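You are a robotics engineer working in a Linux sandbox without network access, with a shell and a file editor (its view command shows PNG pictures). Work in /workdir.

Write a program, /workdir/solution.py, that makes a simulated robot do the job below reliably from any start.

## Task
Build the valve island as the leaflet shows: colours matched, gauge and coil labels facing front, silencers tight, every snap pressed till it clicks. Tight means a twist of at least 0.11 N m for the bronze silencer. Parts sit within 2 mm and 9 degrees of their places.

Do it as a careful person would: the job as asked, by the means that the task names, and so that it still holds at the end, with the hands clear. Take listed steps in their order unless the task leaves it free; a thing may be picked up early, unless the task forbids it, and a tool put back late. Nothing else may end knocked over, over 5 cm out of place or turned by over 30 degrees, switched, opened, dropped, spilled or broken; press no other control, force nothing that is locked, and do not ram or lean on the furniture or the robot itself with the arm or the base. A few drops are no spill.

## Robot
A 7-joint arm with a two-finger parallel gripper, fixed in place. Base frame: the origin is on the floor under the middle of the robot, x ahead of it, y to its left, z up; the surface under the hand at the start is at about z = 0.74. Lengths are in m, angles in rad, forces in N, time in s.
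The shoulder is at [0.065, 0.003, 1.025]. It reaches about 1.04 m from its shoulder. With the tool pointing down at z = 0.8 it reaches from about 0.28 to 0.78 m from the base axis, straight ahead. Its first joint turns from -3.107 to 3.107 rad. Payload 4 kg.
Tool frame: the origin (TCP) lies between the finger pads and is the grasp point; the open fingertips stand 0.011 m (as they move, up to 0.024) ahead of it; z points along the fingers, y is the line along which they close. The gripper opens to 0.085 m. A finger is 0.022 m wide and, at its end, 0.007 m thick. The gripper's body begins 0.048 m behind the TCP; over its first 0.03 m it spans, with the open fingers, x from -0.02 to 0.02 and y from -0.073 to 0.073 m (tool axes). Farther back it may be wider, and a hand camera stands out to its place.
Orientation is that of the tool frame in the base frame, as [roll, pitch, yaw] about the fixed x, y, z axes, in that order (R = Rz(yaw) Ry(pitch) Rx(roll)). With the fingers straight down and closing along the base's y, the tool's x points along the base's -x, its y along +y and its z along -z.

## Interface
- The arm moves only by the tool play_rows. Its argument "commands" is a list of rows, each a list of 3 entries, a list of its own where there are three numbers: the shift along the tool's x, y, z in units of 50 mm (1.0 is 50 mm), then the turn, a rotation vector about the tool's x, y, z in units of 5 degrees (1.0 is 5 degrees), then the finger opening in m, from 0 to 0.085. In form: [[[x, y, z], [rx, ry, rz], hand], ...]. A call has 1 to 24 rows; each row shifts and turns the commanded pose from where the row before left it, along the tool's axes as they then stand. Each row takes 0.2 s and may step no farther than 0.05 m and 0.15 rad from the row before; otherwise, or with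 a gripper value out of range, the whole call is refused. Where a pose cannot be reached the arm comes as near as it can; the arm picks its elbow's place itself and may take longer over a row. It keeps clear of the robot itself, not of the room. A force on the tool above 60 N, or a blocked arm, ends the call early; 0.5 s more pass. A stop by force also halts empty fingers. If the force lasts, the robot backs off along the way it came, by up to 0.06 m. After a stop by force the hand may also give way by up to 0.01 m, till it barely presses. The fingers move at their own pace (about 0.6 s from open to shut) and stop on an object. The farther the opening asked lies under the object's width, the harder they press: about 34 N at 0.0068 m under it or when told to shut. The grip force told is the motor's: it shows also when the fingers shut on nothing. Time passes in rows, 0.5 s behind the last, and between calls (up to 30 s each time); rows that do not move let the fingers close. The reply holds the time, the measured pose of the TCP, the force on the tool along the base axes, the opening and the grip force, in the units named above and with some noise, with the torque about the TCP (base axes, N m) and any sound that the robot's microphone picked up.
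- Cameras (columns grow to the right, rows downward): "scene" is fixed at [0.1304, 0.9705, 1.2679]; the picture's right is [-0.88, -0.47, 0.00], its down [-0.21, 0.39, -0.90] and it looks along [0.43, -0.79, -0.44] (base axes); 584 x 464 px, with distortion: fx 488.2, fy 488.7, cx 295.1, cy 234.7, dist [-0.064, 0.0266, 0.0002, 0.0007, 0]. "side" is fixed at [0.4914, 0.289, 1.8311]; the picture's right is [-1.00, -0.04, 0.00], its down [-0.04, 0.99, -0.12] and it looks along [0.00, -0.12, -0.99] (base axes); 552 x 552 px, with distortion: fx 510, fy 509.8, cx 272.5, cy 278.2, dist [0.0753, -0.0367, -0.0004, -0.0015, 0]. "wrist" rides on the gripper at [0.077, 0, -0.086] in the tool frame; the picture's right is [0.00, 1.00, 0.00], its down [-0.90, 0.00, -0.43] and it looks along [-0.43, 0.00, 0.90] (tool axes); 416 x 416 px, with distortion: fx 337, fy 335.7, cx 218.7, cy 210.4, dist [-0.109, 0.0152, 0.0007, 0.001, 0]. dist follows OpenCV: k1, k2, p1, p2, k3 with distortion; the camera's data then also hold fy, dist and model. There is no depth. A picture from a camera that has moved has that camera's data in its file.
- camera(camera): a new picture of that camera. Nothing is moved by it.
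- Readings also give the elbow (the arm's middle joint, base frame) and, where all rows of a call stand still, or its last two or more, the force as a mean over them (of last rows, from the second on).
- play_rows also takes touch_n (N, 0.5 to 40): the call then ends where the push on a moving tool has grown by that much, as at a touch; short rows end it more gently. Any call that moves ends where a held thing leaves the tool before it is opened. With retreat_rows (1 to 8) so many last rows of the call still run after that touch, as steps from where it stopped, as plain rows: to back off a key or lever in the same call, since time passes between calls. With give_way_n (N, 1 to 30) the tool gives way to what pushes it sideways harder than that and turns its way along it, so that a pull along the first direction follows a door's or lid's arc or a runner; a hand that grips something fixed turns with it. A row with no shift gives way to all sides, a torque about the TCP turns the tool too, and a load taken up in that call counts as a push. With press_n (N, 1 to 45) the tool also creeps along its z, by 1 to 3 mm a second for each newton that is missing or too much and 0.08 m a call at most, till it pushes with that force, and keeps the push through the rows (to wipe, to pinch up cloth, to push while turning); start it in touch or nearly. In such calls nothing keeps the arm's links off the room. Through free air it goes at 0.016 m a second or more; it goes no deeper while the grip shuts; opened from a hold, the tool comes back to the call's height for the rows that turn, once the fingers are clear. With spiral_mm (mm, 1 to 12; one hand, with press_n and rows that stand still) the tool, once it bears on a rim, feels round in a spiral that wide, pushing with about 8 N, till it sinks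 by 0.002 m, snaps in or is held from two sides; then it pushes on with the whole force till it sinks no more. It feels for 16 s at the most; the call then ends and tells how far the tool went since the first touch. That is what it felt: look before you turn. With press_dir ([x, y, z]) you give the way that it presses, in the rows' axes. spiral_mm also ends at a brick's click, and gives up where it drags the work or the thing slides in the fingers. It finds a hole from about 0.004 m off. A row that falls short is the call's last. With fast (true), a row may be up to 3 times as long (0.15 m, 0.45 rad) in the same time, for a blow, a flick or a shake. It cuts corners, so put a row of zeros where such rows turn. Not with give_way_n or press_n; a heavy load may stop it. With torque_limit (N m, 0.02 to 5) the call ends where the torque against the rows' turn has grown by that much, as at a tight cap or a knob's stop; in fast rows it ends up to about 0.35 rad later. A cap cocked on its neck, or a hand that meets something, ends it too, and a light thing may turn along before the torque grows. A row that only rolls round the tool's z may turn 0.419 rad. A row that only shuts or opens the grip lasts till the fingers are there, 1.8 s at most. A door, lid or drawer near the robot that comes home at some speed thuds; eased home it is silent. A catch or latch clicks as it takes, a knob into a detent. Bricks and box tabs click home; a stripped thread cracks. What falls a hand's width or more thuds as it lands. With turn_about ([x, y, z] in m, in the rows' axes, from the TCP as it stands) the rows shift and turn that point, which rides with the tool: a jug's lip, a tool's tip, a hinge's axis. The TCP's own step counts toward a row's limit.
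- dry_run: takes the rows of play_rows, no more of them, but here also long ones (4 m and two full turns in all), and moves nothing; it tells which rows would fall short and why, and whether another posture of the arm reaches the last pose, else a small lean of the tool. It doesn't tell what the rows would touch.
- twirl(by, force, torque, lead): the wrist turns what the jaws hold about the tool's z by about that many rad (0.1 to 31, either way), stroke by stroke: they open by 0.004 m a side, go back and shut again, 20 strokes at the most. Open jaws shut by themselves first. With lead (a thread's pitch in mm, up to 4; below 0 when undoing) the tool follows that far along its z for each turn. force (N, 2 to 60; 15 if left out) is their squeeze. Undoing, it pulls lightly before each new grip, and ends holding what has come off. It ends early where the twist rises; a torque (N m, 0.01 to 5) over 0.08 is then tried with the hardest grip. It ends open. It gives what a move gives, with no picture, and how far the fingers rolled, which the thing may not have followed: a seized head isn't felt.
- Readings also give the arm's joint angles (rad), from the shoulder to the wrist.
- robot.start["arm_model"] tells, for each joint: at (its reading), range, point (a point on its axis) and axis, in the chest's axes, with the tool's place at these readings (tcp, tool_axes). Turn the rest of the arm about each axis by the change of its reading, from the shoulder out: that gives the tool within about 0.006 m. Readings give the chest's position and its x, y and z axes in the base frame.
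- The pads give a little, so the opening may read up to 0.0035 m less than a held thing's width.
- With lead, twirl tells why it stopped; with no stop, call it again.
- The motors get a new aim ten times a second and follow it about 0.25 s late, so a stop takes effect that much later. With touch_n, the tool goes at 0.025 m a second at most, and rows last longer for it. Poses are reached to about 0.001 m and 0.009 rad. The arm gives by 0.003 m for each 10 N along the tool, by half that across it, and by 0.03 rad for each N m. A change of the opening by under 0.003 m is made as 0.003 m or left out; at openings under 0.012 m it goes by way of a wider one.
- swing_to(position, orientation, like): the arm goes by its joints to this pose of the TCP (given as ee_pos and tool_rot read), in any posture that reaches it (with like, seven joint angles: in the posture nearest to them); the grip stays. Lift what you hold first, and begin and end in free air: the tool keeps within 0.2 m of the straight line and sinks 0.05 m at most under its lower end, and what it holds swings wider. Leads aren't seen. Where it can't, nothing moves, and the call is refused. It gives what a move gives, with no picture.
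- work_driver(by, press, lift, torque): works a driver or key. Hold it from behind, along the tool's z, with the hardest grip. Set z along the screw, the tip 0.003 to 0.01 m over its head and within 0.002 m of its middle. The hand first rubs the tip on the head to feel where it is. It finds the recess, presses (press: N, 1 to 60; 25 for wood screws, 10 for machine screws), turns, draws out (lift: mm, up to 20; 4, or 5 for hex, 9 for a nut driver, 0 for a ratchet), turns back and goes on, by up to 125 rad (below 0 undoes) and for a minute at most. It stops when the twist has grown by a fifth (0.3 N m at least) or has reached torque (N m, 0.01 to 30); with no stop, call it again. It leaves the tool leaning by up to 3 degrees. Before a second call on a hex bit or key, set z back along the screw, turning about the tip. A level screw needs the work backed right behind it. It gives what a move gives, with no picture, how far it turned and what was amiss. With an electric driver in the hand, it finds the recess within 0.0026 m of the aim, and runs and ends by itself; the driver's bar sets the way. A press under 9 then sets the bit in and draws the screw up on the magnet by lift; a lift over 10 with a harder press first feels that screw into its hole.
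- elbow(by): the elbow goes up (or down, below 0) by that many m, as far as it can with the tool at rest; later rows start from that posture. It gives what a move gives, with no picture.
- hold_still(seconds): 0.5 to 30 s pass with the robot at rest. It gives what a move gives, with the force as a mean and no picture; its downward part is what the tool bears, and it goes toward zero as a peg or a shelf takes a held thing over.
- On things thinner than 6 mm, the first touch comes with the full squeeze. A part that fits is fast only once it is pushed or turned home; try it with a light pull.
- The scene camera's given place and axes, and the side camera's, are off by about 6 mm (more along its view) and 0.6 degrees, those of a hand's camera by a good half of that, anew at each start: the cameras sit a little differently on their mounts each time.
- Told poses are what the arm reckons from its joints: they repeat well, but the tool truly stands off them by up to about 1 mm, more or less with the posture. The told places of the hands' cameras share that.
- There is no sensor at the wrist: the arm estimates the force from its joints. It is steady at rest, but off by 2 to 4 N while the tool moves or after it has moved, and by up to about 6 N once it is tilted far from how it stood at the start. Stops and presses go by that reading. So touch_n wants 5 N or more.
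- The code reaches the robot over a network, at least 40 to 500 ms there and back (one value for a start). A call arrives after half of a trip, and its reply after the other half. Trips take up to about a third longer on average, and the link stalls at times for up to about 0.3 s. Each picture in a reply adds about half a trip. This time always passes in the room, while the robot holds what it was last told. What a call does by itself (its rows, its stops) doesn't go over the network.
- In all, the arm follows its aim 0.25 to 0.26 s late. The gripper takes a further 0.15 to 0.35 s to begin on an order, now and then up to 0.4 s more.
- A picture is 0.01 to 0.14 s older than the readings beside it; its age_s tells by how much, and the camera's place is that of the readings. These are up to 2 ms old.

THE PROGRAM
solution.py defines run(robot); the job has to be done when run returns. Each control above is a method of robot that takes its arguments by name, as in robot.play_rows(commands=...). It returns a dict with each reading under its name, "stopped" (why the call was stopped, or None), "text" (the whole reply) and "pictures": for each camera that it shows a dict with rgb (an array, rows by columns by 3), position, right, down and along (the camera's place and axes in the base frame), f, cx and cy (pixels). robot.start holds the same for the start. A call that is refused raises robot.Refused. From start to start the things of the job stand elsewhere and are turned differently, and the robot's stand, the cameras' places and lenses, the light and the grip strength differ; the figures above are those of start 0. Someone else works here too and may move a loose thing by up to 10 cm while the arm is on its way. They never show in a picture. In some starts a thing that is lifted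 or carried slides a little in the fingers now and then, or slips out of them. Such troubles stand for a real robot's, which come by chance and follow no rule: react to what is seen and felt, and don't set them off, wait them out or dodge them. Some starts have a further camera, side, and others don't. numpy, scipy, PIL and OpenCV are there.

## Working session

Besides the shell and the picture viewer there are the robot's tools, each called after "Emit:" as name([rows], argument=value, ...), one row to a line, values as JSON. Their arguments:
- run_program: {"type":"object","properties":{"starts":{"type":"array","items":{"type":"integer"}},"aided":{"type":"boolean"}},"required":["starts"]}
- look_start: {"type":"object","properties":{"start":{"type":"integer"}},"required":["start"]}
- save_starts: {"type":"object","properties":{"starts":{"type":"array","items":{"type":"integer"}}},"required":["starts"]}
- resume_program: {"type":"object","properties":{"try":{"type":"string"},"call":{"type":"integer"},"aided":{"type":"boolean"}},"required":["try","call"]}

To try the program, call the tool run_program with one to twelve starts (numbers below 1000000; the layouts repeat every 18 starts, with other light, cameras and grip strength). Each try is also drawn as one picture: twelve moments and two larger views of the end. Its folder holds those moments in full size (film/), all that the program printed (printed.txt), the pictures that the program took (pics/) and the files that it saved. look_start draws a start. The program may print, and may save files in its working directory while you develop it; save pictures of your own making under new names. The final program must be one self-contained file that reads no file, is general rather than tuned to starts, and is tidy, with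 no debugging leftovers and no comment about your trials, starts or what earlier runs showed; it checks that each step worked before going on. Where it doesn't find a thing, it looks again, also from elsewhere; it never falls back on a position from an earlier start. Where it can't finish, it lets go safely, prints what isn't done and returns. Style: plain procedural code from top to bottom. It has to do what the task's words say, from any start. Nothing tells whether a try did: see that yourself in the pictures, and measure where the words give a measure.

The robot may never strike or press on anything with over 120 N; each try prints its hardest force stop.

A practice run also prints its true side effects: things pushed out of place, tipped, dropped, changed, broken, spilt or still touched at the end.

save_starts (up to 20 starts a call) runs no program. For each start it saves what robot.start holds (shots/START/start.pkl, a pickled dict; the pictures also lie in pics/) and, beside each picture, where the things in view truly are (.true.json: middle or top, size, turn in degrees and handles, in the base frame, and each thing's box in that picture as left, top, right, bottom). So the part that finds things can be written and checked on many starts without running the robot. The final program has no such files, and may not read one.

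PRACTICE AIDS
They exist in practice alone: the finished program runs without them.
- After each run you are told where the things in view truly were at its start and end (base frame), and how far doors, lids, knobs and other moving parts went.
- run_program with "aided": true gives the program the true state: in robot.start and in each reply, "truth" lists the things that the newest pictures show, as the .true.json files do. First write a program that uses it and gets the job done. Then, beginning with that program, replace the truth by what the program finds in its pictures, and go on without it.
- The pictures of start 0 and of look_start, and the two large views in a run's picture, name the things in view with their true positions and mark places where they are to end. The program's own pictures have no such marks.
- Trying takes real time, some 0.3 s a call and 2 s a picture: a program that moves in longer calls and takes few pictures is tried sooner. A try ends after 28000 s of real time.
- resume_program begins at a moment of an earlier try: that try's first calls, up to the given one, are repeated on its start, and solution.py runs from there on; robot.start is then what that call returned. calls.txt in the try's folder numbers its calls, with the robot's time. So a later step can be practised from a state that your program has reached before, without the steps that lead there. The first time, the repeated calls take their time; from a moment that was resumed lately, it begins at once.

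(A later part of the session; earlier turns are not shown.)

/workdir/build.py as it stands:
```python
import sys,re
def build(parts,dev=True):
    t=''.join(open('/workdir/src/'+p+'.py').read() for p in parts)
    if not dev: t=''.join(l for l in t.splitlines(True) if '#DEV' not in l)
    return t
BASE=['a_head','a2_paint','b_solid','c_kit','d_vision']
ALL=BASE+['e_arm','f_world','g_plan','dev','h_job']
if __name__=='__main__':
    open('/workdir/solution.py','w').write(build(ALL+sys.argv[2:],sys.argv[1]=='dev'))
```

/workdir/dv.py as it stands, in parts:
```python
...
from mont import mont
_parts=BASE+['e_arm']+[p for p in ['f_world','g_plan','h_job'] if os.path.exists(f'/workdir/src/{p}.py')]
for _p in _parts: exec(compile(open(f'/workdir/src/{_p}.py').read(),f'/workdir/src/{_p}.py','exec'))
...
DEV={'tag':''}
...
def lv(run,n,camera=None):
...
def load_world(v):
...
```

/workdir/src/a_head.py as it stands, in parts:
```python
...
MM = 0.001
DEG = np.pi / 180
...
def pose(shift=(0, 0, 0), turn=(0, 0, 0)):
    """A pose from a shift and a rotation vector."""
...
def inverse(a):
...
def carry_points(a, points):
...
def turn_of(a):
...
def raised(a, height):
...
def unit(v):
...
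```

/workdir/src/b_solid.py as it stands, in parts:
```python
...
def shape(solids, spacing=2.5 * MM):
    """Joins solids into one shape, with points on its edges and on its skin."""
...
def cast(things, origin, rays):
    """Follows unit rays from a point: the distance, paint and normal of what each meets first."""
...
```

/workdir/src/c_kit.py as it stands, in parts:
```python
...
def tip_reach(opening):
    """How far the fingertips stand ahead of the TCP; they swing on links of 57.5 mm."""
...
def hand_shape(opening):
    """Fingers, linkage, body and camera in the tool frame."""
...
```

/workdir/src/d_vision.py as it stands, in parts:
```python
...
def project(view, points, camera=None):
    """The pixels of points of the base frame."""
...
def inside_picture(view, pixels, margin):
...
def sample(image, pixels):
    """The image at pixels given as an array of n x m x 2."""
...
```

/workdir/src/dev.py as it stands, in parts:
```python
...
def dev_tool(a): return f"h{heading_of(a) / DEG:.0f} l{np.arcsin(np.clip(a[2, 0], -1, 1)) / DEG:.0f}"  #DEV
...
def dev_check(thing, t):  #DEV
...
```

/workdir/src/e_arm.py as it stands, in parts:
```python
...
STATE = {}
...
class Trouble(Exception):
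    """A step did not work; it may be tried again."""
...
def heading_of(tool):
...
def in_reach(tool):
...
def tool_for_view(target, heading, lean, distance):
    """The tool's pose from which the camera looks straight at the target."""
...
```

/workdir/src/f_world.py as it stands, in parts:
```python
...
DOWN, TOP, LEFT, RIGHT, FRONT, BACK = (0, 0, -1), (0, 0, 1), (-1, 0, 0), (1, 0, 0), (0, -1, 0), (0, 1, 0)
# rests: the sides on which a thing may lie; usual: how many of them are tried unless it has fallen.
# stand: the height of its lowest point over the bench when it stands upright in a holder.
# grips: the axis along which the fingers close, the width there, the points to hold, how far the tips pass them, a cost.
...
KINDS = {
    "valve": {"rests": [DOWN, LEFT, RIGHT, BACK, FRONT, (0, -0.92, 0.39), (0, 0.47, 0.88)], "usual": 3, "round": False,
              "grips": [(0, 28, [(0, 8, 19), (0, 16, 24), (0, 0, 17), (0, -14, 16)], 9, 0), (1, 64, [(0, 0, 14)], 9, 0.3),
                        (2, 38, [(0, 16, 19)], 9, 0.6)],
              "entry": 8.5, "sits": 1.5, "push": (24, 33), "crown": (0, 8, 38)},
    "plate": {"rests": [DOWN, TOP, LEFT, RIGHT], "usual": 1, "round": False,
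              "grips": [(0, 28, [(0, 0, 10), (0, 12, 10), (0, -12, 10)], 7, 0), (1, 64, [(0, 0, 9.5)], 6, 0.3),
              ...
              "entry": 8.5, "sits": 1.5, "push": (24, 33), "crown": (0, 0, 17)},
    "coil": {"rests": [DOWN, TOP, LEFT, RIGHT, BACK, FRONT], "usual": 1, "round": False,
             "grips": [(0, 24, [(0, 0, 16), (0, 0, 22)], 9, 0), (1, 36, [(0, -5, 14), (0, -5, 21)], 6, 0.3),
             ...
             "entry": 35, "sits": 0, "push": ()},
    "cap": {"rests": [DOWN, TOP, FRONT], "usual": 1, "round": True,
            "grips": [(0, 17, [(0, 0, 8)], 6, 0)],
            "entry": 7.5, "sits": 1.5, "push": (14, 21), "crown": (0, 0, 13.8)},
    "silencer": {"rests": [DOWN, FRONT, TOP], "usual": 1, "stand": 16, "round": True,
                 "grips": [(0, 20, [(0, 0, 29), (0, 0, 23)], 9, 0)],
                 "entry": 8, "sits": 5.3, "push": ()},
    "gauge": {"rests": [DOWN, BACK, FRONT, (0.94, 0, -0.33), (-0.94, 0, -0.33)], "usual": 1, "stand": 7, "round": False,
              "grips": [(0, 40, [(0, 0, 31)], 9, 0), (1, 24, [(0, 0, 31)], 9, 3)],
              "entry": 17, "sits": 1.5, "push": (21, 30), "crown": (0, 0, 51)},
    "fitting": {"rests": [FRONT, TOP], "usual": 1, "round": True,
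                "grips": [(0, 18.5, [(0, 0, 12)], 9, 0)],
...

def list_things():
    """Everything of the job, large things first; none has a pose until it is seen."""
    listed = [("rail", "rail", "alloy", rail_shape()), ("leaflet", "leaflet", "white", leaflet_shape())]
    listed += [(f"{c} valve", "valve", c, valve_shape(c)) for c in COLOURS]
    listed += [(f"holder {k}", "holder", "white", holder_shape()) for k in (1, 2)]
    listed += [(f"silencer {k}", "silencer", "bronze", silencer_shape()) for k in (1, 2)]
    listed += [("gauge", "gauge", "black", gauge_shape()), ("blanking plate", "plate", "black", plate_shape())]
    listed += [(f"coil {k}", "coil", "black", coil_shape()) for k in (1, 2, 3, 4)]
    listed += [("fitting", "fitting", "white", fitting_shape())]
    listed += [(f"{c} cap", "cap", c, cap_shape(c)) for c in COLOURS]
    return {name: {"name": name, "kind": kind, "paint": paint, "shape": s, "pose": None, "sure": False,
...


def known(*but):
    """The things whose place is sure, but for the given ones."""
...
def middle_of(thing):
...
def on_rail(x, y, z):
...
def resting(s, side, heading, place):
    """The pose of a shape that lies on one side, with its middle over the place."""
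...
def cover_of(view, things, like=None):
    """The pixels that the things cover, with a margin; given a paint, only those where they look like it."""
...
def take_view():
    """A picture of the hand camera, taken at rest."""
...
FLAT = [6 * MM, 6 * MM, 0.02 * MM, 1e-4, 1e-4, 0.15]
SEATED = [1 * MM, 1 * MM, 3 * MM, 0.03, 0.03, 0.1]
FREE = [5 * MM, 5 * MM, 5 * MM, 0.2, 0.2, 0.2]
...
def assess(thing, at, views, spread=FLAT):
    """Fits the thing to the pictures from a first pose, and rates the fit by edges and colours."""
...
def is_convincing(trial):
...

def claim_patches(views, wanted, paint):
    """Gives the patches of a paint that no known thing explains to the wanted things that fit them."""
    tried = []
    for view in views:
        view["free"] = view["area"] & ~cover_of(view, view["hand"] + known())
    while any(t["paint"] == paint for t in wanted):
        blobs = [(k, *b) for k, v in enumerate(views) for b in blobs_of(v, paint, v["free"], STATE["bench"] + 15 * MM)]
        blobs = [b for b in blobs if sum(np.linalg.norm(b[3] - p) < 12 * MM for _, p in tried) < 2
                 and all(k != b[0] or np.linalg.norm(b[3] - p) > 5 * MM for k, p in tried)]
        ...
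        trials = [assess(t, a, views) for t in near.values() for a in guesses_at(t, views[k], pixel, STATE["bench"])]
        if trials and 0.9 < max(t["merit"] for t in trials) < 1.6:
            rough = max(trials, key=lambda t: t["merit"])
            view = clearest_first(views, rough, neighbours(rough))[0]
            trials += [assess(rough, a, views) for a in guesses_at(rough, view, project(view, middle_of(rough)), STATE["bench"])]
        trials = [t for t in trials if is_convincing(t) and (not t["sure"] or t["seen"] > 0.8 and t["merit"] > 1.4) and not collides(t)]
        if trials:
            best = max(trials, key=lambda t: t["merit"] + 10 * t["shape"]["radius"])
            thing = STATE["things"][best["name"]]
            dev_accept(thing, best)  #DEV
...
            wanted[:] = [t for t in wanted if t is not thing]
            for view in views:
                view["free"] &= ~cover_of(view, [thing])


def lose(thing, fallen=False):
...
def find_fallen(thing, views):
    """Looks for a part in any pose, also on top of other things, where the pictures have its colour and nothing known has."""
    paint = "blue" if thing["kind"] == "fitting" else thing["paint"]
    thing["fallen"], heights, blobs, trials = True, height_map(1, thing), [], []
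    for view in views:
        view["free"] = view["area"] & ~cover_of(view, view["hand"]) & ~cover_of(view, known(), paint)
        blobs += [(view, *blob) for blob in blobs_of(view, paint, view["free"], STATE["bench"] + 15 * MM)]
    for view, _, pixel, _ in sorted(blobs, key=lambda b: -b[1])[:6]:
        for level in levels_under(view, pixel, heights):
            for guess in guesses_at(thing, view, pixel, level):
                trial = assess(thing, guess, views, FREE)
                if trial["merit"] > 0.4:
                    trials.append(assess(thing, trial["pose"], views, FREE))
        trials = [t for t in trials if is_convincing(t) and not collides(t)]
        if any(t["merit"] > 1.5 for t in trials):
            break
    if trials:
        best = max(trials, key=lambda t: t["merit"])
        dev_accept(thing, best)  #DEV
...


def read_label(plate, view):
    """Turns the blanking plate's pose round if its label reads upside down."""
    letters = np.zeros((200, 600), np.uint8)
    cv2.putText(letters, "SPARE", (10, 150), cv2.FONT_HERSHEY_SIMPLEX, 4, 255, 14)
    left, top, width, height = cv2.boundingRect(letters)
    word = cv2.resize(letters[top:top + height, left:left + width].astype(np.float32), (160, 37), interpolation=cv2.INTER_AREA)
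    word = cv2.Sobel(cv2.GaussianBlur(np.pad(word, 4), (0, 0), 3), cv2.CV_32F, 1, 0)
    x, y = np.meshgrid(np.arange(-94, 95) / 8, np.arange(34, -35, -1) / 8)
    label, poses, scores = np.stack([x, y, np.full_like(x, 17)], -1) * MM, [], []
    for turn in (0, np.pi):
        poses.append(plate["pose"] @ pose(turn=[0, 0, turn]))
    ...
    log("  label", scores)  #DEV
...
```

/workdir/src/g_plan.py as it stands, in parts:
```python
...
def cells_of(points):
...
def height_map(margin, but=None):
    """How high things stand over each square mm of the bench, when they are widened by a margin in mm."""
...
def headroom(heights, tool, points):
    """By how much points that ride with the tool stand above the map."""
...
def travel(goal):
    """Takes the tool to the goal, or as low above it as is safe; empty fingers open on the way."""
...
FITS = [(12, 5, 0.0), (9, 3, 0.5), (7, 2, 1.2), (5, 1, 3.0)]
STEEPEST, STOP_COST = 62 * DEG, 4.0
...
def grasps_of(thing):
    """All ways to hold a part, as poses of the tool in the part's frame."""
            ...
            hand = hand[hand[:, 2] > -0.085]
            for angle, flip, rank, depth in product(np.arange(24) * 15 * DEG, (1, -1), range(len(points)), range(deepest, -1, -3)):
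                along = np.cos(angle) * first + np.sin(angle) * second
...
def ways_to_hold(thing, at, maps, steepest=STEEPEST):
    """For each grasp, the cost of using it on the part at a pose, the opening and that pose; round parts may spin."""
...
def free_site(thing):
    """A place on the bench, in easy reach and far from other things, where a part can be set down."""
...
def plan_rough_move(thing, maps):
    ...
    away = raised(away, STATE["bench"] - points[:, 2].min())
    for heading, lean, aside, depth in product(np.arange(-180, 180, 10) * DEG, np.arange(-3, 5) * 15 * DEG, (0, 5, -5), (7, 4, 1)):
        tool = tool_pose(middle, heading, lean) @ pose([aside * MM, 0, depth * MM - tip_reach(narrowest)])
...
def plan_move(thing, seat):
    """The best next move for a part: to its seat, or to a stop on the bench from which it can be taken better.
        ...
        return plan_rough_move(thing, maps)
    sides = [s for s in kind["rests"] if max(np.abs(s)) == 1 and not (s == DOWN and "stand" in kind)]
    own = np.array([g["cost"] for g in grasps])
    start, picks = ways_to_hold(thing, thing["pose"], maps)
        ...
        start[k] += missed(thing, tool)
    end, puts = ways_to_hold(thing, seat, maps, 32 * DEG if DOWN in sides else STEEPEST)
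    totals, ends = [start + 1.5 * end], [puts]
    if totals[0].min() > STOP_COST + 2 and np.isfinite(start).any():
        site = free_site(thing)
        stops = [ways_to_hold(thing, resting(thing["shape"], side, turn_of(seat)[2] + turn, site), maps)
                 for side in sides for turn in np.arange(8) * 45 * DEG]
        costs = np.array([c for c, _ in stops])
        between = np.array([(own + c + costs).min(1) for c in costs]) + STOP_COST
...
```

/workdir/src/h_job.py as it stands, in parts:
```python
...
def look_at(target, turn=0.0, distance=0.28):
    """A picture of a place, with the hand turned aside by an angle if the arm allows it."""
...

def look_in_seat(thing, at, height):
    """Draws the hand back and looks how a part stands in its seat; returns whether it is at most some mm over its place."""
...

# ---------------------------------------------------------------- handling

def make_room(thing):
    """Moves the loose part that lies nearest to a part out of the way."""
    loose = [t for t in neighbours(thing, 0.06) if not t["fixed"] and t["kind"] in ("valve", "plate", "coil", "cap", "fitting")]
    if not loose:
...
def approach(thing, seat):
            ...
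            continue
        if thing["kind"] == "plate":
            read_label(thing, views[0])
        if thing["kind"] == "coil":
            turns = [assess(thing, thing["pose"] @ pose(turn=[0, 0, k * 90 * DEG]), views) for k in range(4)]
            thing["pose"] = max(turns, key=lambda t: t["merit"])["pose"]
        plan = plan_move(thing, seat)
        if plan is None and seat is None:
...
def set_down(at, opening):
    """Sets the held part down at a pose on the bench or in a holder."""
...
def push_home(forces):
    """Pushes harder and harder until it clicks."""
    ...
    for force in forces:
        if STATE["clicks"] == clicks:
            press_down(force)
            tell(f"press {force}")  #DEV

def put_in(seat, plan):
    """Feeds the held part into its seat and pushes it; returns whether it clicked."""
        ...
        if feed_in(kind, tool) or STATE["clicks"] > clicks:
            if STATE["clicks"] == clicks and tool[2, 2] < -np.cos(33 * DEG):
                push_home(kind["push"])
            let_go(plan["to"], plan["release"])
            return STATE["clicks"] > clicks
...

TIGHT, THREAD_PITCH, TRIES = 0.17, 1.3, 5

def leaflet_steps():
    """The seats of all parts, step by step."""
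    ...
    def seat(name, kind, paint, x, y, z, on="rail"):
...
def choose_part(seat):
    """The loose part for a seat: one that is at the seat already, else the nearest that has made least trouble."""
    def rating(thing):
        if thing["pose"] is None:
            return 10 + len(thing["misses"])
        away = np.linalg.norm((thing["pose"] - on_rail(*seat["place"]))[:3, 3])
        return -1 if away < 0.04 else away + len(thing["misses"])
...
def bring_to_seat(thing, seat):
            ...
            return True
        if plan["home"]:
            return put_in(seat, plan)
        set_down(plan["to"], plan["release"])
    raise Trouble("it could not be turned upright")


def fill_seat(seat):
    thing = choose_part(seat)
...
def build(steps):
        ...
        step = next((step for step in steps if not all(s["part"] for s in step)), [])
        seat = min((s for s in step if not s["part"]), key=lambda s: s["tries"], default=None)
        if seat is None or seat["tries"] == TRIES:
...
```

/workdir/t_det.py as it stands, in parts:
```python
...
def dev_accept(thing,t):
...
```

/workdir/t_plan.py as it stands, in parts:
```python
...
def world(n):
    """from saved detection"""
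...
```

```bash
cd /workdir && python - <<'E'
def sub(path, a, b, count=1):
    s=open(path).read(); assert a in s, (path, a); open(path,'w').write(s.replace(a,b) if count==0 else s.replace(a,b,count))
F='src/f_world.py'
s=open(F).read()
i=s.index('def read_label')
s=s[:i]+'''def read_label(thing, view):
    """Turns a part's pose round if its label reads upside down; returns whether the label was legible."""
    frame, lines = LABELS[thing["kind"]]
    text = np.zeros((120, 200), np.float32)
    for words, width, low, high in lines:
        letters = np.zeros((200, 600), np.uint8)
        cv2.putText(letters, words, (10, 150), cv2.FONT_HERSHEY_SIMPLEX, 4, 255, 14)
        left, top, columns, rows = cv2.boundingRect(letters)
        patch = text[round(60 - 8 * high):round(60 - 8 * low), round(100 - 4 * width):round(100 + 4 * width)]
        patch[:] = cv2.resize(letters[top:top + rows, left:left + columns], patch.shape[::-1], interpolation=cv2.INTER_AREA)
    left, top, columns, rows = cv2.boundingRect(text.astype(np.uint8))
    text = cv2.Sobel(cv2.GaussianBlur(text, (0, 0), 3), cv2.CV_32F, 1, 0)[top - 4:top + rows + 4, left - 4:left + columns + 4]
    x, y = np.meshgrid(np.arange(-columns / 2 - 14, columns / 2 + 14), np.arange(rows / 2 + 16, -rows / 2 - 16, -1))
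    points, poses, scores = np.stack([x, y, 0 * x], -1) * MM / 8, [], []
    for turn in (0, np.pi):
        label = thing["pose"] @ frame @ pose(turn=[0, 0, turn])
        ink = -sample(view["rgb"], project(view, carry_points(label, points))).mean(2)
        poses.append(label @ inverse(frame))
        scores.append(cv2.matchTemplate(cv2.Sobel(ink, cv2.CV_32F, 1, 0), text, cv2.TM_CCOEFF_NORMED).max())
    facing = unit(view["pose"][:3, 3] - label[:3, 3]) @ label[:3, 2]
    DEV["label"] = (facing, np.linalg.norm(view["pose"][:3, 3] - label[:3, 3]), scores)  #DEV
    log("  label", round(facing, 2), np.round(scores, 2))  #DEV
    legible = facing > 0.3 and max(scores) > 0.45 and np.ptp(scores) > 0.1
    if legible:
        thing["pose"] = poses[np.argmax(scores)]
    return legible
'''
s=s.replace('''

def list_things():''','''
# The parts that only their labels tell the way round of: the label's frame, and its lines with width, foot and top in mm.
LABELS = {"plate": (pose([0, 0, 17 * MM]), [("SPARE", 20, -2.3, 2.3)]),
          "coil": (pose([0, -22.8 * MM, 14 * MM], [90 * DEG, 0, 0]), [("24 V", 12.4, 0.4, 5), ("DC", 8.8, -5.3, -0.7)])}


def list_things():''',1)
s=s.replace('SEATED = [1 * MM, 1 * MM, 3 * MM, 0.03, 0.03, 0.1]','SEATED = [1.2 * MM, 1.2 * MM, 3 * MM, 0.05, 0.05, 0.1]')
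open(F,'w').write(s)
E
cat > t_lab.py <<'E'
exec(open('/workdir/dv.py').read())
def log(*a): pass
out=[]
for run in sorted(glob.glob('/workdir/runs/01[024]_*')):
    for f in sorted(glob.glob(run+'/v*.pkl'))[11:45]:
        n=int(f[-7:-4]); v=lv(run,n); d=v['d']
        if 'things' not in STATE: load_world(v)
        for k,(p,s,fx,fa) in d['world'].items(): STATE['things'][k].update(pose=p,sure=s)
        for t in known():
            if t['kind'] in LABELS:
                L=t['pose']@LABELS[t['kind']][0]; eye=v['pose'][:3,3]
                if not inside_picture(v,project(v,L[:3,3]),20) or unit(eye-L[:3,3])@L[:3,2]<0.15: continue
                occl=cast(known(t)+v['hand'],eye,unit(carry_points(L,np.array([[0,0,0],[6,5,0],[-6,5,0],[6,-5,0],[-6,-5,0]])*MM)-eye))[0].min()<np.linalg.norm(eye-L[:3,3])-0.01
                if t['kind']=='plate' and not t['fixed'] and not d['world'][t['name']][2]: continue
                read_label(dict(t),v); fa,dist,sc=DEV['label']; out.append((t['kind'],fa,dist,sc[0],sc[1],occl,run[-12:],n))
pickle.dump(out,open('/tmp/lab.pkl','wb'))
for kind in LABELS:
    for lo,hi in [(0.15,.3),(.3,.45),(.45,.6),(.6,1)]:
        for dl,dh in [(0,.17),(.17,.23),(.23,.5)]:
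            a=np.array([o[3:5] for o in out if o[0]==kind and lo<=o[1]<hi and dl<=o[2]<dh and not o[5]])
            if len(a): print(kind,lo,dl,len(a),'right',np.percentile(a[:,0],[0,20,50]).round(2),'wrong',np.percentile(a[:,1],[50,80,100]).round(2),'margin',np.percentile(a[:,0]-a[:,1],[0,10,50]).round(2))
print([o for o in out if o[1]>.3 and o[4]>0.45 and o[4]-o[3]>.1])
E
time python t_lab.py
```

```text
plate 0.45 0.17 4 right [-0.03  0.06  0.23] wrong [0.14 0.25 0.41] margin [-0.02 -0.01  0.1 ]
plate 0.45 0.23 1 right [0.12 0.12 0.12] wrong [0.06 0.06 0.06] margin [0.07 0.07 0.07]
plate 0.6 0 6 right [0.82 0.83 0.83] wrong [0.38 0.45 0.45] margin [0.38 0.39 0.45]
plate 0.6 0.17 98 right [0.05 0.6  0.74] wrong [0.36 0.41 0.45] margin [-0.05  0.22  0.36]
plate 0.6 0.23 14 right [0.18 0.37 0.45] wrong [0.18 0.25 0.28] margin [0.09 0.19 0.27]
coil 0.15 0 3 right [0.42 0.43 0.45] wrong [0.17 0.17 0.18] margin [0.26 0.26 0.27]
coil 0.15 0.23 2 right [-0.06 -0.02  0.05] wrong [-0.03 -0.01  0.01] margin [0.02 0.03 0.08]
coil 0.3 0.23 3 right [0.27 0.36 0.51] wrong [0.1  0.12 0.13] margin [0.24 0.27 0.41]
coil 0.45 0.23 3 right [0.45 0.46 0.48] wrong [0.11 0.13 0.15] margin [0.34 0.36 0.42]
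coil 0.6 0.23 2 right [0.39 0.4  0.41] wrong [0.04 0.05 0.06] margin [0.33 0.34 0.37]
[]
real	0m3.411s
user	0m2.966s
sys	0m0.258s
```

```bash
cd /workdir && cat > ed.py <<'E'
def sub(path, a, b, count=1):
    path='/workdir/src/'+path+'.py'
    s=open(path).read(); assert a in s, (path, a); open(path,'w').write(s.replace(a,b) if count==0 else s.replace(a,b,count))
def func(path, name, new):
    import re
    path='/workdir/src/'+path+'.py'
    s=open(path).read(); i=s.index('def '+name+'('); m=re.search(r'\n\n\n(?=\S)',s[i:]); j=i+m.start()+1 if m else len(s)
    open(path,'w').write(s[:i]+new.lstrip('\n')+s[j:])
E
python - <<'E'
from ed import *
F='f_world'; H='h_job'; G='g_plan'
sub(F,'max(scores) > 0.45 and np.ptp(scores) > 0.1','max(scores) > 0.35 and np.ptp(scores) > 0.15')
sub(F,'''def claim_patches(''','''def accept(trial):
    """Takes a fit as the pose of a thing that was looked for."""
    thing = STATE["things"][trial["name"]]
    dev_accept(thing, trial)  #DEV
    thing.update(pose=trial["pose"], sure=True, seen_at=STATE["pictures"],
                 unread=thing["kind"] == "plate" or thing["kind"] == "coil" and thing["fallen"])


def claim_patches(''')
sub(F,'''            thing = STATE["things"][best["name"]]
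            dev_accept(thing, best)  #DEV
            thing.update(pose=best["pose"], sure=True, seen_at=STATE["pictures"])
            wanted[:] = [t for t in wanted if t is not thing]
            for view in views:
                view["free"] &= ~cover_of(view, [thing])
''','''            accept(best)
            wanted[:] = [t for t in wanted if t["name"] != best["name"]]
            for view in views:
                view["free"] &= ~cover_of(view, [best])
''')
sub(F,'''        best = max(trials, key=lambda t: t["merit"])
        dev_accept(thing, best)  #DEV
        thing.update(pose=best["pose"], sure=True, seen_at=STATE["pictures"])
''','''        accept(max(trials, key=lambda t: t["merit"]))
''')
sub(F,'''    return {name: {"name": name, "kind": kind, "paint": paint, "shape": s, "pose": None, "sure": False,
                   "fixed": kind not in KINDS, "fallen": False, "last": None, "seen_at": 0, "misses": []} for name, kind, paint, s in listed}
''','''    return {name: {"name": name, "kind": kind, "paint": paint, "shape": s, "pose": None, "sure": False,
                   "fixed": kind not in KINDS, "fallen": False, "unread": False, "last": None, "seen_at": 0, "misses": []}
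            for name, kind, paint, s in listed}
''')
sub(G,'''    sides = [s for s in kind["rests"] if max(np.abs(s)) == 1 and not (s == DOWN and "stand" in kind)]
''','''    sides = kind["stops"]
''')
sub(G,'''totals, ends = [start + 1.5 * end], [puts]''','''totals, ends = [start + 1.5 * end + (np.inf if thing["unread"] else 0)], [puts]''')
sub(F,'''# stand: the height''','''# stops: the sides on which it may be set down to be taken anew.
# stand: the height''')
sub(F,'''"usual": 3, "round": False,
''','''"usual": 3,
              "stops": [DOWN, LEFT, RIGHT, BACK], "round": False,
''')
sub(F,'"rests": [DOWN, TOP, LEFT, RIGHT], "usual": 1,','"rests": [DOWN, TOP, LEFT, RIGHT], "usual": 1, "stops": [DOWN, LEFT, RIGHT],')
sub(F,'"rests": [DOWN, TOP, LEFT, RIGHT, BACK, FRONT], "usual": 1,','"rests": [DOWN, TOP, LEFT, RIGHT, BACK, FRONT], "usual": 1, "stops": [DOWN, TOP, LEFT, RIGHT, BACK],')
sub(F,'"rests": [DOWN, TOP, FRONT], "usual": 1,','"rests": [DOWN, TOP, FRONT], "usual": 1, "stops": [DOWN, TOP, FRONT],')
sub(F,'"rests": [DOWN, FRONT, TOP], "usual": 1,','"rests": [DOWN, FRONT, TOP], "usual": 1, "stops": [FRONT],')
sub(F,'''(-0.94, 0, -0.33)], "usual": 1, "stand": 7, "round": False,
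''','''(-0.94, 0, -0.33)], "usual": 1, "stops": [BACK, FRONT],
              "stand": 7, "round": False,
''')
sub(F,'"rests": [FRONT, TOP], "usual": 1,','"rests": [FRONT, TOP], "usual": 1, "stops": [FRONT, TOP],')
func(H,'look_in_seat','''
def look_at_label(thing):
    """A picture of a part's label, as square on as the arm can take it; None if the label faces the bench."""
    label = thing["pose"] @ LABELS[thing["kind"]][0]
    tools = [tool_for_view(label[:3, 3], heading * DEG, lean * DEG, 0.2) for heading in range(-180, 180, 20) for lean in (-20, 0, 25, 55)]
    tools = [tool for tool in tools if in_reach(tool) and (tool @ STATE["camera"])[:3, 2] @ label[:3, 2] < -0.35]
    if not tools:
        return None
    travel(min(tools, key=lambda tool: (tool @ STATE["camera"])[:3, 2] @ label[:3, 2] + 0.05 * abs(heading_of(tool))))
    return take_view()


def look_in_seat(thing, at, height):
    """Draws the hand back and looks how a part stands in its seat; returns whether it is at most some mm over its place."""
    kind = KINDS[thing["kind"]]
    travel(STATE["tool"])
    views = [take_view()]
    for turn in (50 * DEG, -50 * DEG, None):
        trials = [assess(thing, raised(at, h * MM), views, SEATED) for h in np.arange(0, kind["entry"] + 1, 4)]
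        best = max(trials, key=lambda t: t["merit"])
        for trial in [t for t in trials if is_convincing(t) and t["merit"] > best["merit"] - 0.2]:
            off = inverse(at) @ trial["pose"]
            angle = np.arccos(min(1, off[2, 2])) if kind["round"] else np.linalg.norm(turn_of(off))
            if np.linalg.norm(off[:2, 3]) < 2 * MM and off[2, 3] < (height + 2) * MM and angle < 7 * DEG:
                dev_check(dict(thing, pose=at), trial)  #DEV
                thing["pose"] = raised(at, np.clip(off[2, 3], 0, height * MM))
                return True
        log("  not seated:")  #DEV
        dev_check(dict(thing, pose=at), best)  #DEV
        if turn:
            views = views[-1:] + [look_at(middle_of(best), turn, 0.18)]
    if not is_convincing(best):
        lose(thing, fallen=True)
        raise Trouble("it is not in its seat")
    thing["pose"] = best["pose"]
    return False
''')
sub(H,'''        if thing["kind"] == "plate":
            read_label(thing, views[0])
        if thing["kind"] == "coil":
            turns = [assess(thing, thing["pose"] @ pose(turn=[0, 0, k * 90 * DEG]), views) for k in range(4)]
            thing["pose"] = max(turns, key=lambda t: t["merit"])["pose"]
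''','''        if thing["kind"] == "coil" and not thing["fallen"]:
            turns = [assess(thing, thing["pose"] @ pose(turn=[0, 0, k * 90 * DEG]), views) for k in range(4)]
            thing["pose"] = max(turns, key=lambda t: t["merit"])["pose"]
        if thing["unread"] and not read_label(thing, views[0]):
            view = look_at_label(thing)
            thing["unread"] = view is None or not read_label(thing, view)
        else:
            thing["unread"] = False
''')
sub(H,'''            if STATE["clicks"] == clicks and tool[2, 2] < -np.cos(33 * DEG):
                push_home(kind["push"])
''','''            if STATE["clicks"] == clicks:
                push_home(kind["push"] if tool[2, 2] < -np.cos(33 * DEG) else np.minimum(kind["push"][:1], SIDEWAYS_PUSH))
''')
sub(H,'''# ---------------------------------------------------------------- handling
''','''# ---------------------------------------------------------------- handling

SIDEWAYS_PUSH, TIGHT, THREAD_PITCH = 14, 0.17, 1.3

''')
sub(H,'TIGHT, THREAD_PITCH, TRIES = 0.17, 1.3, 5','TRIES = 6')
sub(H,'key=lambda s: s["tries"], default','key=lambda s: s["tries"] // 2, default')
sub(H,'''            return 10 + len(thing["misses"])
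''','''            return len(thing["misses"]) - 0.5
''')
sub(H,'''one that is at the seat already, else the nearest that has made least trouble''','''one that is at the seat already or lost, else the nearest that has made least trouble''')
E
grep -n "def approach" -A48 src/h_job.py
```

```text
122:def approach(thing, seat):
123-    """Brings the hand over a part and looks once more; returns a plan that fits the newest picture."""
124-    plan = None
125-    for _ in range(6):
126-        if thing["pose"] is None:
127-            search_for(thing)
128-        plan = plan or plan_move(thing, seat)
129-        if plan:
130-            dev_plan(thing, plan)  #DEV
131-            travel(plan["from"] @ plan["grasp"])
132-        views = [take_view() if plan else look_at(middle_of(thing))]
133-        update_world(views)
134-        if thing["seen_at"] != STATE["pictures"]:
135-            thing["misses"].append(STATE["tool"])
136-            if thing["pose"] is not None:
137-                lose(thing)
138-            plan = None
139-            continue
140-        if thing["kind"] == "coil" and not thing["fallen"]:
141-            turns = [assess(thing, thing["pose"] @ pose(turn=[0, 0, k * 90 * DEG]), views) for k in range(4)]
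142-            thing["pose"] = max(turns, key=lambda t: t["merit"])["pose"]
143-        if thing["unread"] and not read_label(thing, views[0]):
144-            view = look_at_label(thing)
145-            thing["unread"] = view is None or not read_label(thing, view)
146-        else:
147-            thing["unread"] = False
148-        plan = plan_move(thing, seat)
149-        if plan is None and seat is None:
150-            break
151-        if plan is None:
152-            make_room(thing)
153-            continue
154-        tool = plan["from"] @ plan["grasp"]
155-        if np.linalg.norm((tool - STATE["tool"])[:2, 3]) < 0.015 and np.linalg.norm(turn_of(inverse(tool) @ STATE["tool"])) < 0.2:
156-            dev_plan(thing, plan)  #DEV
157-            return plan
158-    thing["misses"].append(STATE["tool"])
159-    raise Trouble("no way to take it was found")
160-
161-
162-def line_up(tool):
163-    """Moves the tool, at its present height, to straight above a pose."""
164-    move(raised(tool, STATE["tool"][2, 3] - tool[2, 3]), step=0.01)
165-
166-
167-def take_hold(thing, plan):
168-    tool = plan["from"] @ plan["grasp"]
169-    STATE["opening"] = min(plan["opening"], FULL_OPENING)
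170-    line_up(tool)
```

```bash
cd /workdir && ls /tmp/world* && cat > t_plan2.py <<'E'
exec(open('/workdir/t_plan.py').read().split("def dry")[0])
rng=np.random.default_rng(int(sys.argv[2]) if len(sys.argv)>2 else 0)
n=int(sys.argv[1])
names=sys.argv[3:] or ['blanking plate','red valve','coil 1','red cap','silencer 1','gauge','fitting']
for name in names:
    for side in KINDS[list_things()[name]['kind']]['rests']:
        res=[]
        for rep in range(3):
            world(n); t=STATE['things'][name]
            seats=sum(leaflet_steps(),[])
            for s in seats:
                p=choose_part(s)
                if (s['kind'],s['paint'])==(t['kind'],t['paint']): seat=s; break
                p['pose']=on_rail(*s['place']); p['fixed']=True
            if side==DOWN and 'stand' in KINDS[t['kind']]: break
            home=middle_of(t); 
            for _ in range(100):
                t['pose']=resting(t['shape'],side,rng.uniform(-3.14,3.14),np.array([*(home[:2]+rng.normal(0,.035,2)),STATE['bench']]))
                hm=height_map(1,t); x,y=cells_of(carry_points(t['pose'],t['shape']['skin'])).T
                if hm[y,x].max()<STATE['bench']+.001: break
            t['fallen']=True; r=''; t0=time.time()
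            for _ in range(6):
                p=plan_move(t,on_rail(*seat['place']))
                if p is None: r+='X'; break
                r+='H' if p['home'] else 'r' if p['cost']>100 else 's'
                t['pose']=p['to']; STATE['tool']=p['to']@p['grasp']
                if p['home']: r+=f"{p['cost']:.0f}"; break
            res.append(r+f'({time.time()-t0:.0f}s)')
        print(name,side,res,flush=True)
E
(python t_plan2.py 1 0 > /tmp/p1.txt &  python t_plan2.py 12 1 > /tmp/p2.txt; wait); paste /tmp/p1.txt /tmp/p2.txt | column -t -s$'\t'
```

```text
/tmp/world1.pkl
/tmp/world10.pkl
/tmp/world12.pkl
/tmp/world14.pkl
/tmp/world15.pkl
/tmp/world16.pkl
/tmp/world17.pkl
/tmp/world2.pkl
/tmp/world6.pkl
/tmp/world8.pkl
Still running in the background as job /tmp/bash_jobs.1000/bbed05ff993d (pid 31673).
```

```bash
sleep 120; paste /tmp/p1.txt /tmp/p2.txt | column -t -s$'\t'
```

```text
bash: column: command not found
```

```bash
paste /tmp/p1.txt /tmp/p2.txt
```

```text
blanking plate (0, 0, -1) ['H0(1s)', 'H1(0s)', 'H1(0s)']	blanking plate (0, 0, -1) ['H0(1s)', 'H1(0s)', 'H1(0s)']
blanking plate (0, 0, 1) ['sH6(2s)', 'sH6(2s)', 'sH6(2s)']	blanking plate (0, 0, 1) ['sH7(2s)', 'sH6(2s)', 'sH6(2s)']
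blanking plate (-1, 0, 0) ['sH6(2s)', 'H6(0s)', 'sH6(1s)']	blanking plate (-1, 0, 0) ['H7(1s)', 'H8(1s)', 'sH0(1s)']
blanking plate (1, 0, 0) ['sH6(2s)', 'sH6(2s)', 'sH6(2s)']	blanking plate (1, 0, 0) ['sH0(1s)', 'sH6(1s)', 'sH0(1s)']
red valve (0, 0, -1) ['sH1(3s)', 'H3(0s)', 'H3(0s)']	red valve (0, 0, -1) ['sH0(3s)', 'H2(0s)', 'H2(0s)']
red valve (-1, 0, 0) ['ssH0(4s)', 'sH7(3s)', 'ssH0(3s)']	red valve (-1, 0, 0) ['X(2s)', 'ssH0(4s)', 'X(1s)']
red valve (1, 0, 0) ['sH7(4s)', 'sH0(2s)', 'sH6(4s)']	red valve (1, 0, 0) ['sH0(2s)', 'ssH0(4s)', 'ssH0(3s)']
red valve (0, 1, 0) ['sH6(2s)', 'H7(2s)', 'H6(2s)']	red valve (0, 1, 0) ['X(1s)', 'sH6(2s)', 'rH6(3s)']
red valve (0, -1, 0) ['sH6(3s)', 'sH6(4s)', 'sH6(4s)']	red valve (0, -1, 0) ['rsH1(4s)', 'ssH0(4s)', 'ssH0(3s)']
red valve (0, -0.92, 0.39) ['ssH0(4s)', 'rssH0(7s)', 'sH1(2s)']	red valve (0, -0.92, 0.39) ['X(2s)', 'ssH0(4s)', 'ssH0(4s)']
red valve (0, 0.47, 0.88) ['rsH6(6s)', 'sH6(2s)', 'rsH6(3s)']	red valve (0, 0.47, 0.88) ['rsH6(3s)', 'X(1s)', 'rsH6(3s)']
coil 1 (0, 0, -1) ['H1(0s)', 'H1(0s)', 'H1(0s)']	coil 1 (0, 0, -1) ['H1(0s)', 'H1(0s)', 'H1(0s)']
coil 1 (0, 0, 1) ['sH7(5s)', 'sH7(5s)', 'sH7(5s)']	coil 1 (0, 0, 1) ['sH8(4s)', 'sH7(5s)', 'sH7(4s)']
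coil 1 (-1, 0, 0) ['sH7(5s)', 'H7(2s)', 'sH7(5s)']	coil 1 (-1, 0, 0) ['sH8(4s)', 'H8(2s)', 'sH7(4s)']
coil 1 (1, 0, 0) ['sH1(2s)', 'sH1(2s)', 'sH7(5s)']	coil 1 (1, 0, 0) ['sH1(2s)', 'ssH1(5s)', 'ssH1(4s)']
coil 1 (0, 1, 0) ['sH7(5s)', 'sH1(2s)', 'sH7(5s)']	coil 1 (0, 1, 0) ['sH7(4s)', 'sH8(4s)', 'sH7(5s)']
coil 1 (0, -1, 0) ['sH1(3s)', 'sH1(3s)', 'sH1(3s)']	coil 1 (0, -1, 0) ['ssH1(4s)', 'ssH1(4s)', 'sH1(2s)']
red cap (0, 0, -1) ['H1(1s)', 'H1(1s)', 'H1(1s)']	red cap (0, 0, -1) ['H1(1s)', 'H1(1s)', 'H1(1s)']
red cap (0, 0, 1) ['rrrrrr(52s)', 'rrrrrr(54s)', 'rrrrrr(52s)']	red cap (0, 0, 1) ['rrrrrr(51s)', 'rrrrrr(51s)', 'rrrrrr(50s)']
red cap (0, -1, 0) ['rrrrrr(52s)', 'rrrrrr(50s)', 'rrrrrr(50s)']	red cap (0, -1, 0) ['rrrrrr(49s)', 'rrrrrr(48s)', 'rrrrrr(47s)']
silencer 1 (0, 0, -1) []	silencer 1 (0, 0, -1) []
silencer 1 (0, -1, 0) ['X(1s)', 'H7(3s)', 'X(1s)']	silencer 1 (0, -1, 0) ['X(1s)', 'H7(3s)', 'sH7(6s)']
silencer 1 (0, 0, 1) ['X(1s)', 'sH7(5s)', 'sH7(5s)']	silencer 1 (0, 0, 1) ['sH7(6s)', 'sH7(5s)', 'sH7(5s)']
gauge (0, 0, -1) []	gauge (0, 0, -1) []
gauge (0, 1, 0) ['rrrrrr(10s)', 'rrrrrr(9s)', 'rrrrrr(10s)']	gauge (0, 1, 0) ['rrrrrr(9s)', 'rrrrrr(8s)', 'rrrrrr(9s)']
gauge (0, -1, 0) ['rrrrrr(9s)', 'rrrrrr(10s)', 'rrrrrr(9s)']	gauge (0, -1, 0) ['rrrrrr(9s)', 'rrrrrr(10s)', 'rrrrrr(9s)']
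gauge (0.94, 0, -0.33) ['rH7(1s)', 'H6(0s)', 'H6(0s)']	gauge (0.94, 0, -0.33) ['rH7(2s)', 'rH7(1s)', 'H6(0s)']
gauge (-0.94, 0, -0.33) ['H8(0s)', 'H7(0s)', 'H9(1s)']	gauge (-0.94, 0, -0.33) ['rH7(1s)', 'rH6(2s)', 'H6(1s)']
fitting (0, -1, 0) ['H8(5s)', 'H7(5s)', 'sH7(9s)']	fitting (0, -1, 0) ['sH7(9s)', 'sH7(10s)', 'H8(5s)']
fitting (0, 0, 1) ['sH7(10s)', 'sH7(10s)', 'sH7(10s)']	fitting (0, 0, 1) ['sH7(9s)', 'sH7(10s)', 'sH7(9s)']
```

```bash
cd /workdir && python - <<'E'
from ed import *
sub('g_plan','range(deepest, -1, -3)','range(deepest, deepest - 10, -3)')
sub('f_world','"grips": [(0, 17, [(0, 0, 8)], 6, 0)]','"grips": [(0, 17, [(0, 0, 8), (0, 0, 5)], 6, 0)]')
E
cat > /tmp/a.py <<'E'
exec(open('/workdir/t_plan.py').read().split("def dry")[0])
world(1); t=STATE['things']['gauge']
for s in sum(leaflet_steps(),[]):
    p=choose_part(s)
    if s['kind']=='gauge': seat=s; break
    p['pose']=on_rail(*s['place']); p['fixed']=True
at=on_rail(*seat['place'])
maps=[height_map(m,t) for _,m,_ in FITS]
end,puts=ways_to_hold(t,at,maps)
site=free_site(t)
st=np.min([ways_to_hold(t,resting(t['shape'],sd,k*45*DEG,site),maps)[0] for k in range(8) for sd in (BACK,FRONT)],0)
for g,c,s in zip(grasps_of(t),end,st):
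    a=at@g['tool']
    if g['width']>.03 and a[2,2]<-.4: print(dev_tool(a),carry_points(g['tool'],[0,0,tip_reach(.04)]).round(3),round(c,1),round(s,1),in_reach(a),[round(headroom(maps[-1],a,hand_shape(w)['points'])*1000,1) for w in (.04,.045)])
E
python /tmp/a.py; python t_plan2.py 1 0 "red cap"
```

```text
h-0 l-60 [ 0.    -0.008  0.027] inf inf False [np.float64(-65.8), np.float64(-65.8)]
h-0 l-60 [ 0.    -0.005  0.028] inf inf False [np.float64(-64.3), np.float64(-64.3)]
h-0 l-60 [ 0.    -0.003  0.03 ] inf 1.0 False [np.float64(-62.8), np.float64(-86.2)]
h-0 l-60 [0.    0.    0.031] inf 1.0 False [np.float64(-83.7), np.float64(-84.7)]
h180 l60 [ 0.    -0.008  0.027] inf inf False [np.float64(-67.8), np.float64(-67.8)]
h180 l60 [ 0.    -0.005  0.028] inf inf False [np.float64(-66.3), np.float64(-66.3)]
h180 l60 [ 0.    -0.003  0.03 ] inf 0.8 False [np.float64(-64.8), np.float64(-64.8)]
h180 l60 [0.    0.    0.031] inf 0.8 False [np.float64(-83.7), np.float64(-81.7)]
h-0 l-45 [ 0.    -0.006  0.025] inf inf False [np.float64(16.9), np.float64(17.4)]
h-0 l-45 [ 0.    -0.004  0.027] inf inf False [np.float64(19.0), np.float64(19.5)]
h-0 l-45 [ 0.    -0.002  0.029] inf 1.9 False [np.float64(21.1), np.float64(21.6)]
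h-0 l-45 [0.    0.    0.031] inf 1.9 False [np.float64(23.2), np.float64(23.7)]
h180 l45 [ 0.    -0.006  0.025] inf inf False [np.float64(16.9), np.float64(17.4)]
h180 l45 [ 0.    -0.004  0.027] inf inf False [np.float64(19.0), np.float64(19.5)]
h180 l45 [ 0.    -0.002  0.029] inf 2.0 False [np.float64(21.1), np.float64(21.6)]
h180 l45 [0.    0.    0.031] inf 2.0 False [np.float64(23.2), np.float64(23.7)]
h-0 l-30 [ 0.    -0.005  0.023] inf inf False [np.float64(17.7), np.float64(18.3)]
h-0 l-30 [ 0.    -0.003  0.026] inf inf False [np.float64(20.3), np.float64(20.9)]
h-0 l-30 [ 0.    -0.002  0.028] inf inf False [np.float64(22.9), np.float64(23.5)]
h-0 l-30 [0.    0.    0.031] inf 3.3 False [np.float64(25.5), np.float64(26.1)]
h180 l30 [ 0.    -0.005  0.023] inf inf False [np.float64(17.7), np.float64(18.3)]
h180 l30 [ 0.    -0.003  0.026] inf inf False [np.float64(20.3), np.float64(20.9)]
h180 l30 [ 0.    -0.002  0.028] inf inf False [np.float64(22.9), np.float64(23.5)]
h180 l30 [0.    0.    0.031] inf inf False [np.float64(25.5), np.float64(26.1)]
h-0 l-15 [ 0.    -0.002  0.022] 1.4 inf True [np.float64(19.5), np.float64(20.1)]
h-0 l-15 [ 0.    -0.002  0.025] 1.4 inf True [np.float64(22.4), np.float64(23.0)]
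h-0 l-15 [ 0.    -0.001  0.028] 1.4 inf True [np.float64(25.3), np.float64(25.9)]
h180 l15 [ 0.    -0.002  0.022] inf inf False [np.float64(19.5), np.float64(20.1)]
h180 l15 [ 0.    -0.002  0.025] inf inf False [np.float64(22.4), np.float64(23.0)]
h180 l15 [ 0.    -0.001  0.028] inf inf False [np.float64(25.3), np.float64(25.9)]
h-0 l0 [ 0.    -0.     0.022] 1.2 inf True [np.float64(22.0), np.float64(22.7)]
h-0 l0 [ 0.    -0.     0.025] 1.2 inf True [np.float64(25.0), np.float64(25.7)]
h-0 l0 [ 0.    -0.     0.028] 1.2 inf True [np.float64(28.0), np.float64(28.7)]
h180 l-0 [ 0.    -0.     0.022] inf inf False [np.float64(22.0), np.float64(22.7)]
h180 l-0 [ 0.    -0.     0.025] inf inf False [np.float64(25.0), np.float64(25.7)]
h180 l-0 [ 0.    -0.     0.028] inf inf False [np.float64(28.0), np.float64(28.7)]
h-0 l15 [0.    0.002 0.022] 1.4 inf True [np.float64(7.5), np.float64(8.2)]
h-0 l15 [0.    0.002 0.025] 1.4 inf True [np.float64(10.4), np.float64(8.5)]
h-0 l15 [0.    0.001 0.028] 1.4 inf True [np.float64(13.3), np.float64(11.4)]
h180 l-15 [0.    0.002 0.022] inf inf False [np.float64(7.5), np.float64(8.2)]
h180 l-15 [0.    0.002 0.025] inf inf False [np.float64(10.4), np.float64(8.5)]
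h180 l-15 [0.    0.001 0.028] inf inf False [np.float64(13.3), np.float64(11.4)]
h-0 l30 [0.    0.005 0.023] inf inf False [np.float64(-11.5), np.float64(-12.4)]
h-0 l30 [0.    0.003 0.026] inf inf False [np.float64(-8.9), np.float64(-9.8)]
h-0 l30 [0.    0.001 0.028] inf inf False [np.float64(-6.3), np.float64(-7.2)]
h-0 l30 [0.    0.    0.031] inf inf False [np.float64(-3.7), np.float64(-4.6)]
h180 l-30 [0.    0.005 0.023] inf inf False [np.float64(-11.5), np.float64(-12.4)]
h180 l-30 [0.    0.003 0.026] inf inf False [np.float64(-8.9), np.float64(-9.8)]
h180 l-30 [0.    0.001 0.028] inf inf False [np.float64(-6.3), np.float64(-7.2)]
h180 l-30 [0.    0.    0.031] inf 3.3 False [np.float64(-3.7), np.float64(-4.6)]
h-0 l45 [0.    0.006 0.025] inf inf False [np.float64(-20.0), np.float64(-20.7)]
h-0 l45 [0.    0.004 0.027] inf inf False [np.float64(-19.1), np.float64(-18.6)]
h-0 l45 [0.    0.002 0.029] inf 2.0 False [np.float64(-16.9), np.float64(-16.4)]
h-0 l45 [0.    0.    0.031] inf 2.0 False [np.float64(-13.6), np.float64(-14.3)]
h180 l-45 [0.    0.006 0.025] inf inf False [np.float64(-20.0), np.float64(-20.7)]
h180 l-45 [0.    0.004 0.027] inf inf False [np.float64(-19.1), np.float64(-18.6)]
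h180 l-45 [0.    0.002 0.029] inf 1.9 False [np.float64(-16.9), np.float64(-16.4)]
h180 l-45 [0.    0.    0.031] inf 1.9 False [np.float64(-13.6), np.float64(-14.3)]
h-0 l60 [0.    0.008 0.026] inf inf False [np.float64(-30.3), np.float64(-29.9)]
h-0 l60 [0.    0.005 0.028] inf inf False [np.float64(-27.9), np.float64(-28.4)]
h-0 l60 [0.    0.003 0.029] inf 0.8 False [np.float64(-26.4), np.float64(-26.9)]
h-0 l60 [0.    0.    0.031] inf 0.8 False [np.float64(-21.9), np.float64(-22.4)]
h180 l-60 [0.    0.008 0.026] inf inf False [np.float64(-30.3), np.float64(-29.9)]
h180 l-60 [0.    0.005 0.028] inf inf False [np.float64(-27.9), np.float64(-28.4)]
h180 l-60 [0.    0.003 0.029] inf 1.0 False [np.float64(-26.4), np.float64(-26.9)]
h180 l-60 [0.    0.    0.031] inf 1.0 False [np.float64(-21.9), np.float64(-22.4)]
red cap (0, 0, -1) ['H1(1s)', 'H1(1s)', 'H1(1s)']
red cap (0, 0, 1) ['ssH1(33s)', 'ssH1(32s)', 'ssH1(33s)']
red cap (0, -1, 0) ['ssH1(31s)', 'sH1(16s)', 'ssH1(31s)']
```

```bash
cd /workdir && python - <<'E'
from ed import *
G='g_plan';H='h_job';F='f_world'
sub(G,'(0, 5, -5), (7, 4, 1))','(0, 5, -5), (7, 4, 1, -2))')
sub(G,'''        stops = [ways_to_hold(thing, resting(thing["shape"], side, turn_of(seat)[2] + turn, site), maps)
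                 for side in sides for turn in np.arange(8) * 45 * DEG]
''','''        stops = [seat @ pose(turn=[0, 0, turn]) if side == DOWN and "stand" in kind
                 else resting(thing["shape"], side, turn_of(seat)[2] + turn, site) for side in kind["stops"]
                 for turn in ([0] if kind["round"] and side in (DOWN, TOP) else np.arange(8) * 45 * DEG)]
        stops = [ways_to_hold(thing, stop, maps) for stop in stops]
''')
sub(G,'''    sides = kind["stops"]
''','')
sub(G,'32 * DEG if DOWN in sides else STEEPEST','STEEPEST if thing["kind"] in ("silencer", "gauge", "fitting") else 32 * DEG')
sub(F,'"stops": [BACK, FRONT],','"stops": [BACK, FRONT, DOWN],')
sub(F,'# stops: the sides on which it may be set down to be taken anew.','# stops: the sides on which it may be set down to be taken anew; one that needs a holder then stands in its seat.')
sub(H,'''        if plan["home"]:
            return put_in(seat, plan)
        set_down(plan["to"], plan["release"])
''','''        if plan["home"]:
            return put_in(seat, plan)
        if np.allclose(plan["to"][:3, 3], at[:3, 3]):
            put_in(seat, plan)
        else:
            set_down(plan["to"], plan["release"])
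''')
sub(H,'''            if STATE["clicks"] == clicks:
                push_home(kind["push"] if''','''            if STATE["clicks"] == clicks and plan["home"]:
                push_home(kind["push"] if''')
E
sed -i 's/for rep in range(3)/for rep in range(int(os.environ.get("REP",3)))/' t_plan2.py
(REP=4 python t_plan2.py 1 0 gauge "silencer 1" > /tmp/p1.txt &  REP=4 python t_plan2.py 12 1 gauge "silencer 1" "red cap"> /tmp/p2.txt; wait); paste /tmp/p1.txt /tmp/p2.txt
```

```text
gauge (0, 0, -1) []	gauge (0, 0, -1) []
gauge (0, 1, 0) ['rsH2(4s)', 'sH3(1s)', 'sH3(1s)', 'ssH2(2s)']	gauge (0, 1, 0) ['sH2(1s)', 'sH3(1s)', 'sH3(1s)', 'rssH3(4s)']
gauge (0, -1, 0) ['rssH3(3s)', 'sH3(1s)', 'rsH3(3s)', 'sH3(1s)']	gauge (0, -1, 0) ['rsH3(3s)', 'ssH3(2s)', 'sH3(1s)', 'ssH3(1s)']
gauge (0.94, 0, -0.33) ['sH3(1s)', 'sH4(1s)', 'rH6(3s)', 'rH7(2s)']	gauge (0.94, 0, -0.33) ['H6(1s)', 'rsH3(3s)', 'sH4(1s)', 'rsH3(2s)']
gauge (-0.94, 0, -0.33) ['rH6(3s)', 'rH6(3s)', 'H8(1s)', 'H7(1s)']	gauge (-0.94, 0, -0.33) ['rH7(2s)', 'rH7(2s)', 'rH6(2s)', 'H6(1s)']
silencer 1 (0, 0, -1) []	silencer 1 (0, 0, -1) []
silencer 1 (0, -1, 0) ['rH7(4s)', 'sH7(5s)', 'X(2s)', 'sH7(6s)']	silencer 1 (0, -1, 0) ['X(1s)', 'X(1s)', 'H7(3s)', 'sH7(5s)']
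silencer 1 (0, 0, 1) ['sH7(6s)', 'sH7(6s)', 'X(2s)', 'X(4s)']	silencer 1 (0, 0, 1) ['sH7(6s)', 'sH7(6s)', 'sH7(6s)', 'sH7(6s)']
	red cap (0, 0, -1) ['H1(2s)', 'H1(1s)', 'H1(1s)', 'H1(1s)']
	red cap (0, 0, 1) ['ssH1(10s)', 'ssH1(11s)', 'ssH1(10s)', 'ssH1(11s)']
	red cap (0, -1, 0) ['ssH1(9s)', 'sH1(5s)', 'sH1(6s)', 'sH1(6s)']
```

```bash
cd /workdir && /usr/bin/time -v python t_det.py 12 2>&1 | grep -v "^\s\+[A-Z][a-z]* \(time\|of\|\)" | head -20; python - <<'E'
import resource,sys
sys.argv=['x','2','6','8']
exec(open('/workdir/t_det.py').read())
print(resource.getrusage(resource.RUSAGE_SELF).ru_maxrss/1024)
E
python build.py dev; free -m
```

```text
bash: line 135: /usr/bin/time: No such file or directory
== 2 1.7 5.1 12.4 leaflet [0.09  0.222 0.   ] 7.0
    green valve d=[0.4 0.6 0.5] dyaw=0 tilt=90 (0.63, 0.92, 1.0)
    holder 1 [0.765 0.3   0.753] (0.79, 0.79, 0.79)
    holder 2 [ 0.765 -0.1    0.753] (0.83, 0.72, 0.88)
    fitting [0.734 0.055 0.75 ] (0.77, 0.78, 1.0)
== 6 1.8 4.9 11.4 leaflet [-0.064  0.207  0.   ] 9.2
    red valve d=[1.2 0.5 0.1] dyaw=0 tilt=90 (0.85, 0.85, 1.0)
    green valve d=[ 1.  -0.   0.1] dyaw=0 tilt=90 (0.73, 0.94, 1.0)
    holder 1 [0.716 0.35  0.752] (0.82, 0.83, 0.78)
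    holder 2 [ 0.715 -0.05   0.752] (0.81, 0.73, 0.83)
    fitting [0.523 0.03  0.75 ] (0.78, 0.65, 1.0)
== 8 1.5 4.9 10.8 leaflet [0.07  0.217 0.   ] -2.2
    holder 1 [0.716 0.449 0.752] (0.82, 0.81, 0.78)
    holder 2 [0.715 0.049 0.752] (0.85, 0.82, 0.79)
    fitting [0.751 0.224 0.749] (0.88, 0.71, 1.0)
341.61328125
               total        used        free      shared  buff/cache   available
Mem:            3984         335        3506          13         363        3648
Swap:              0           0           0
```

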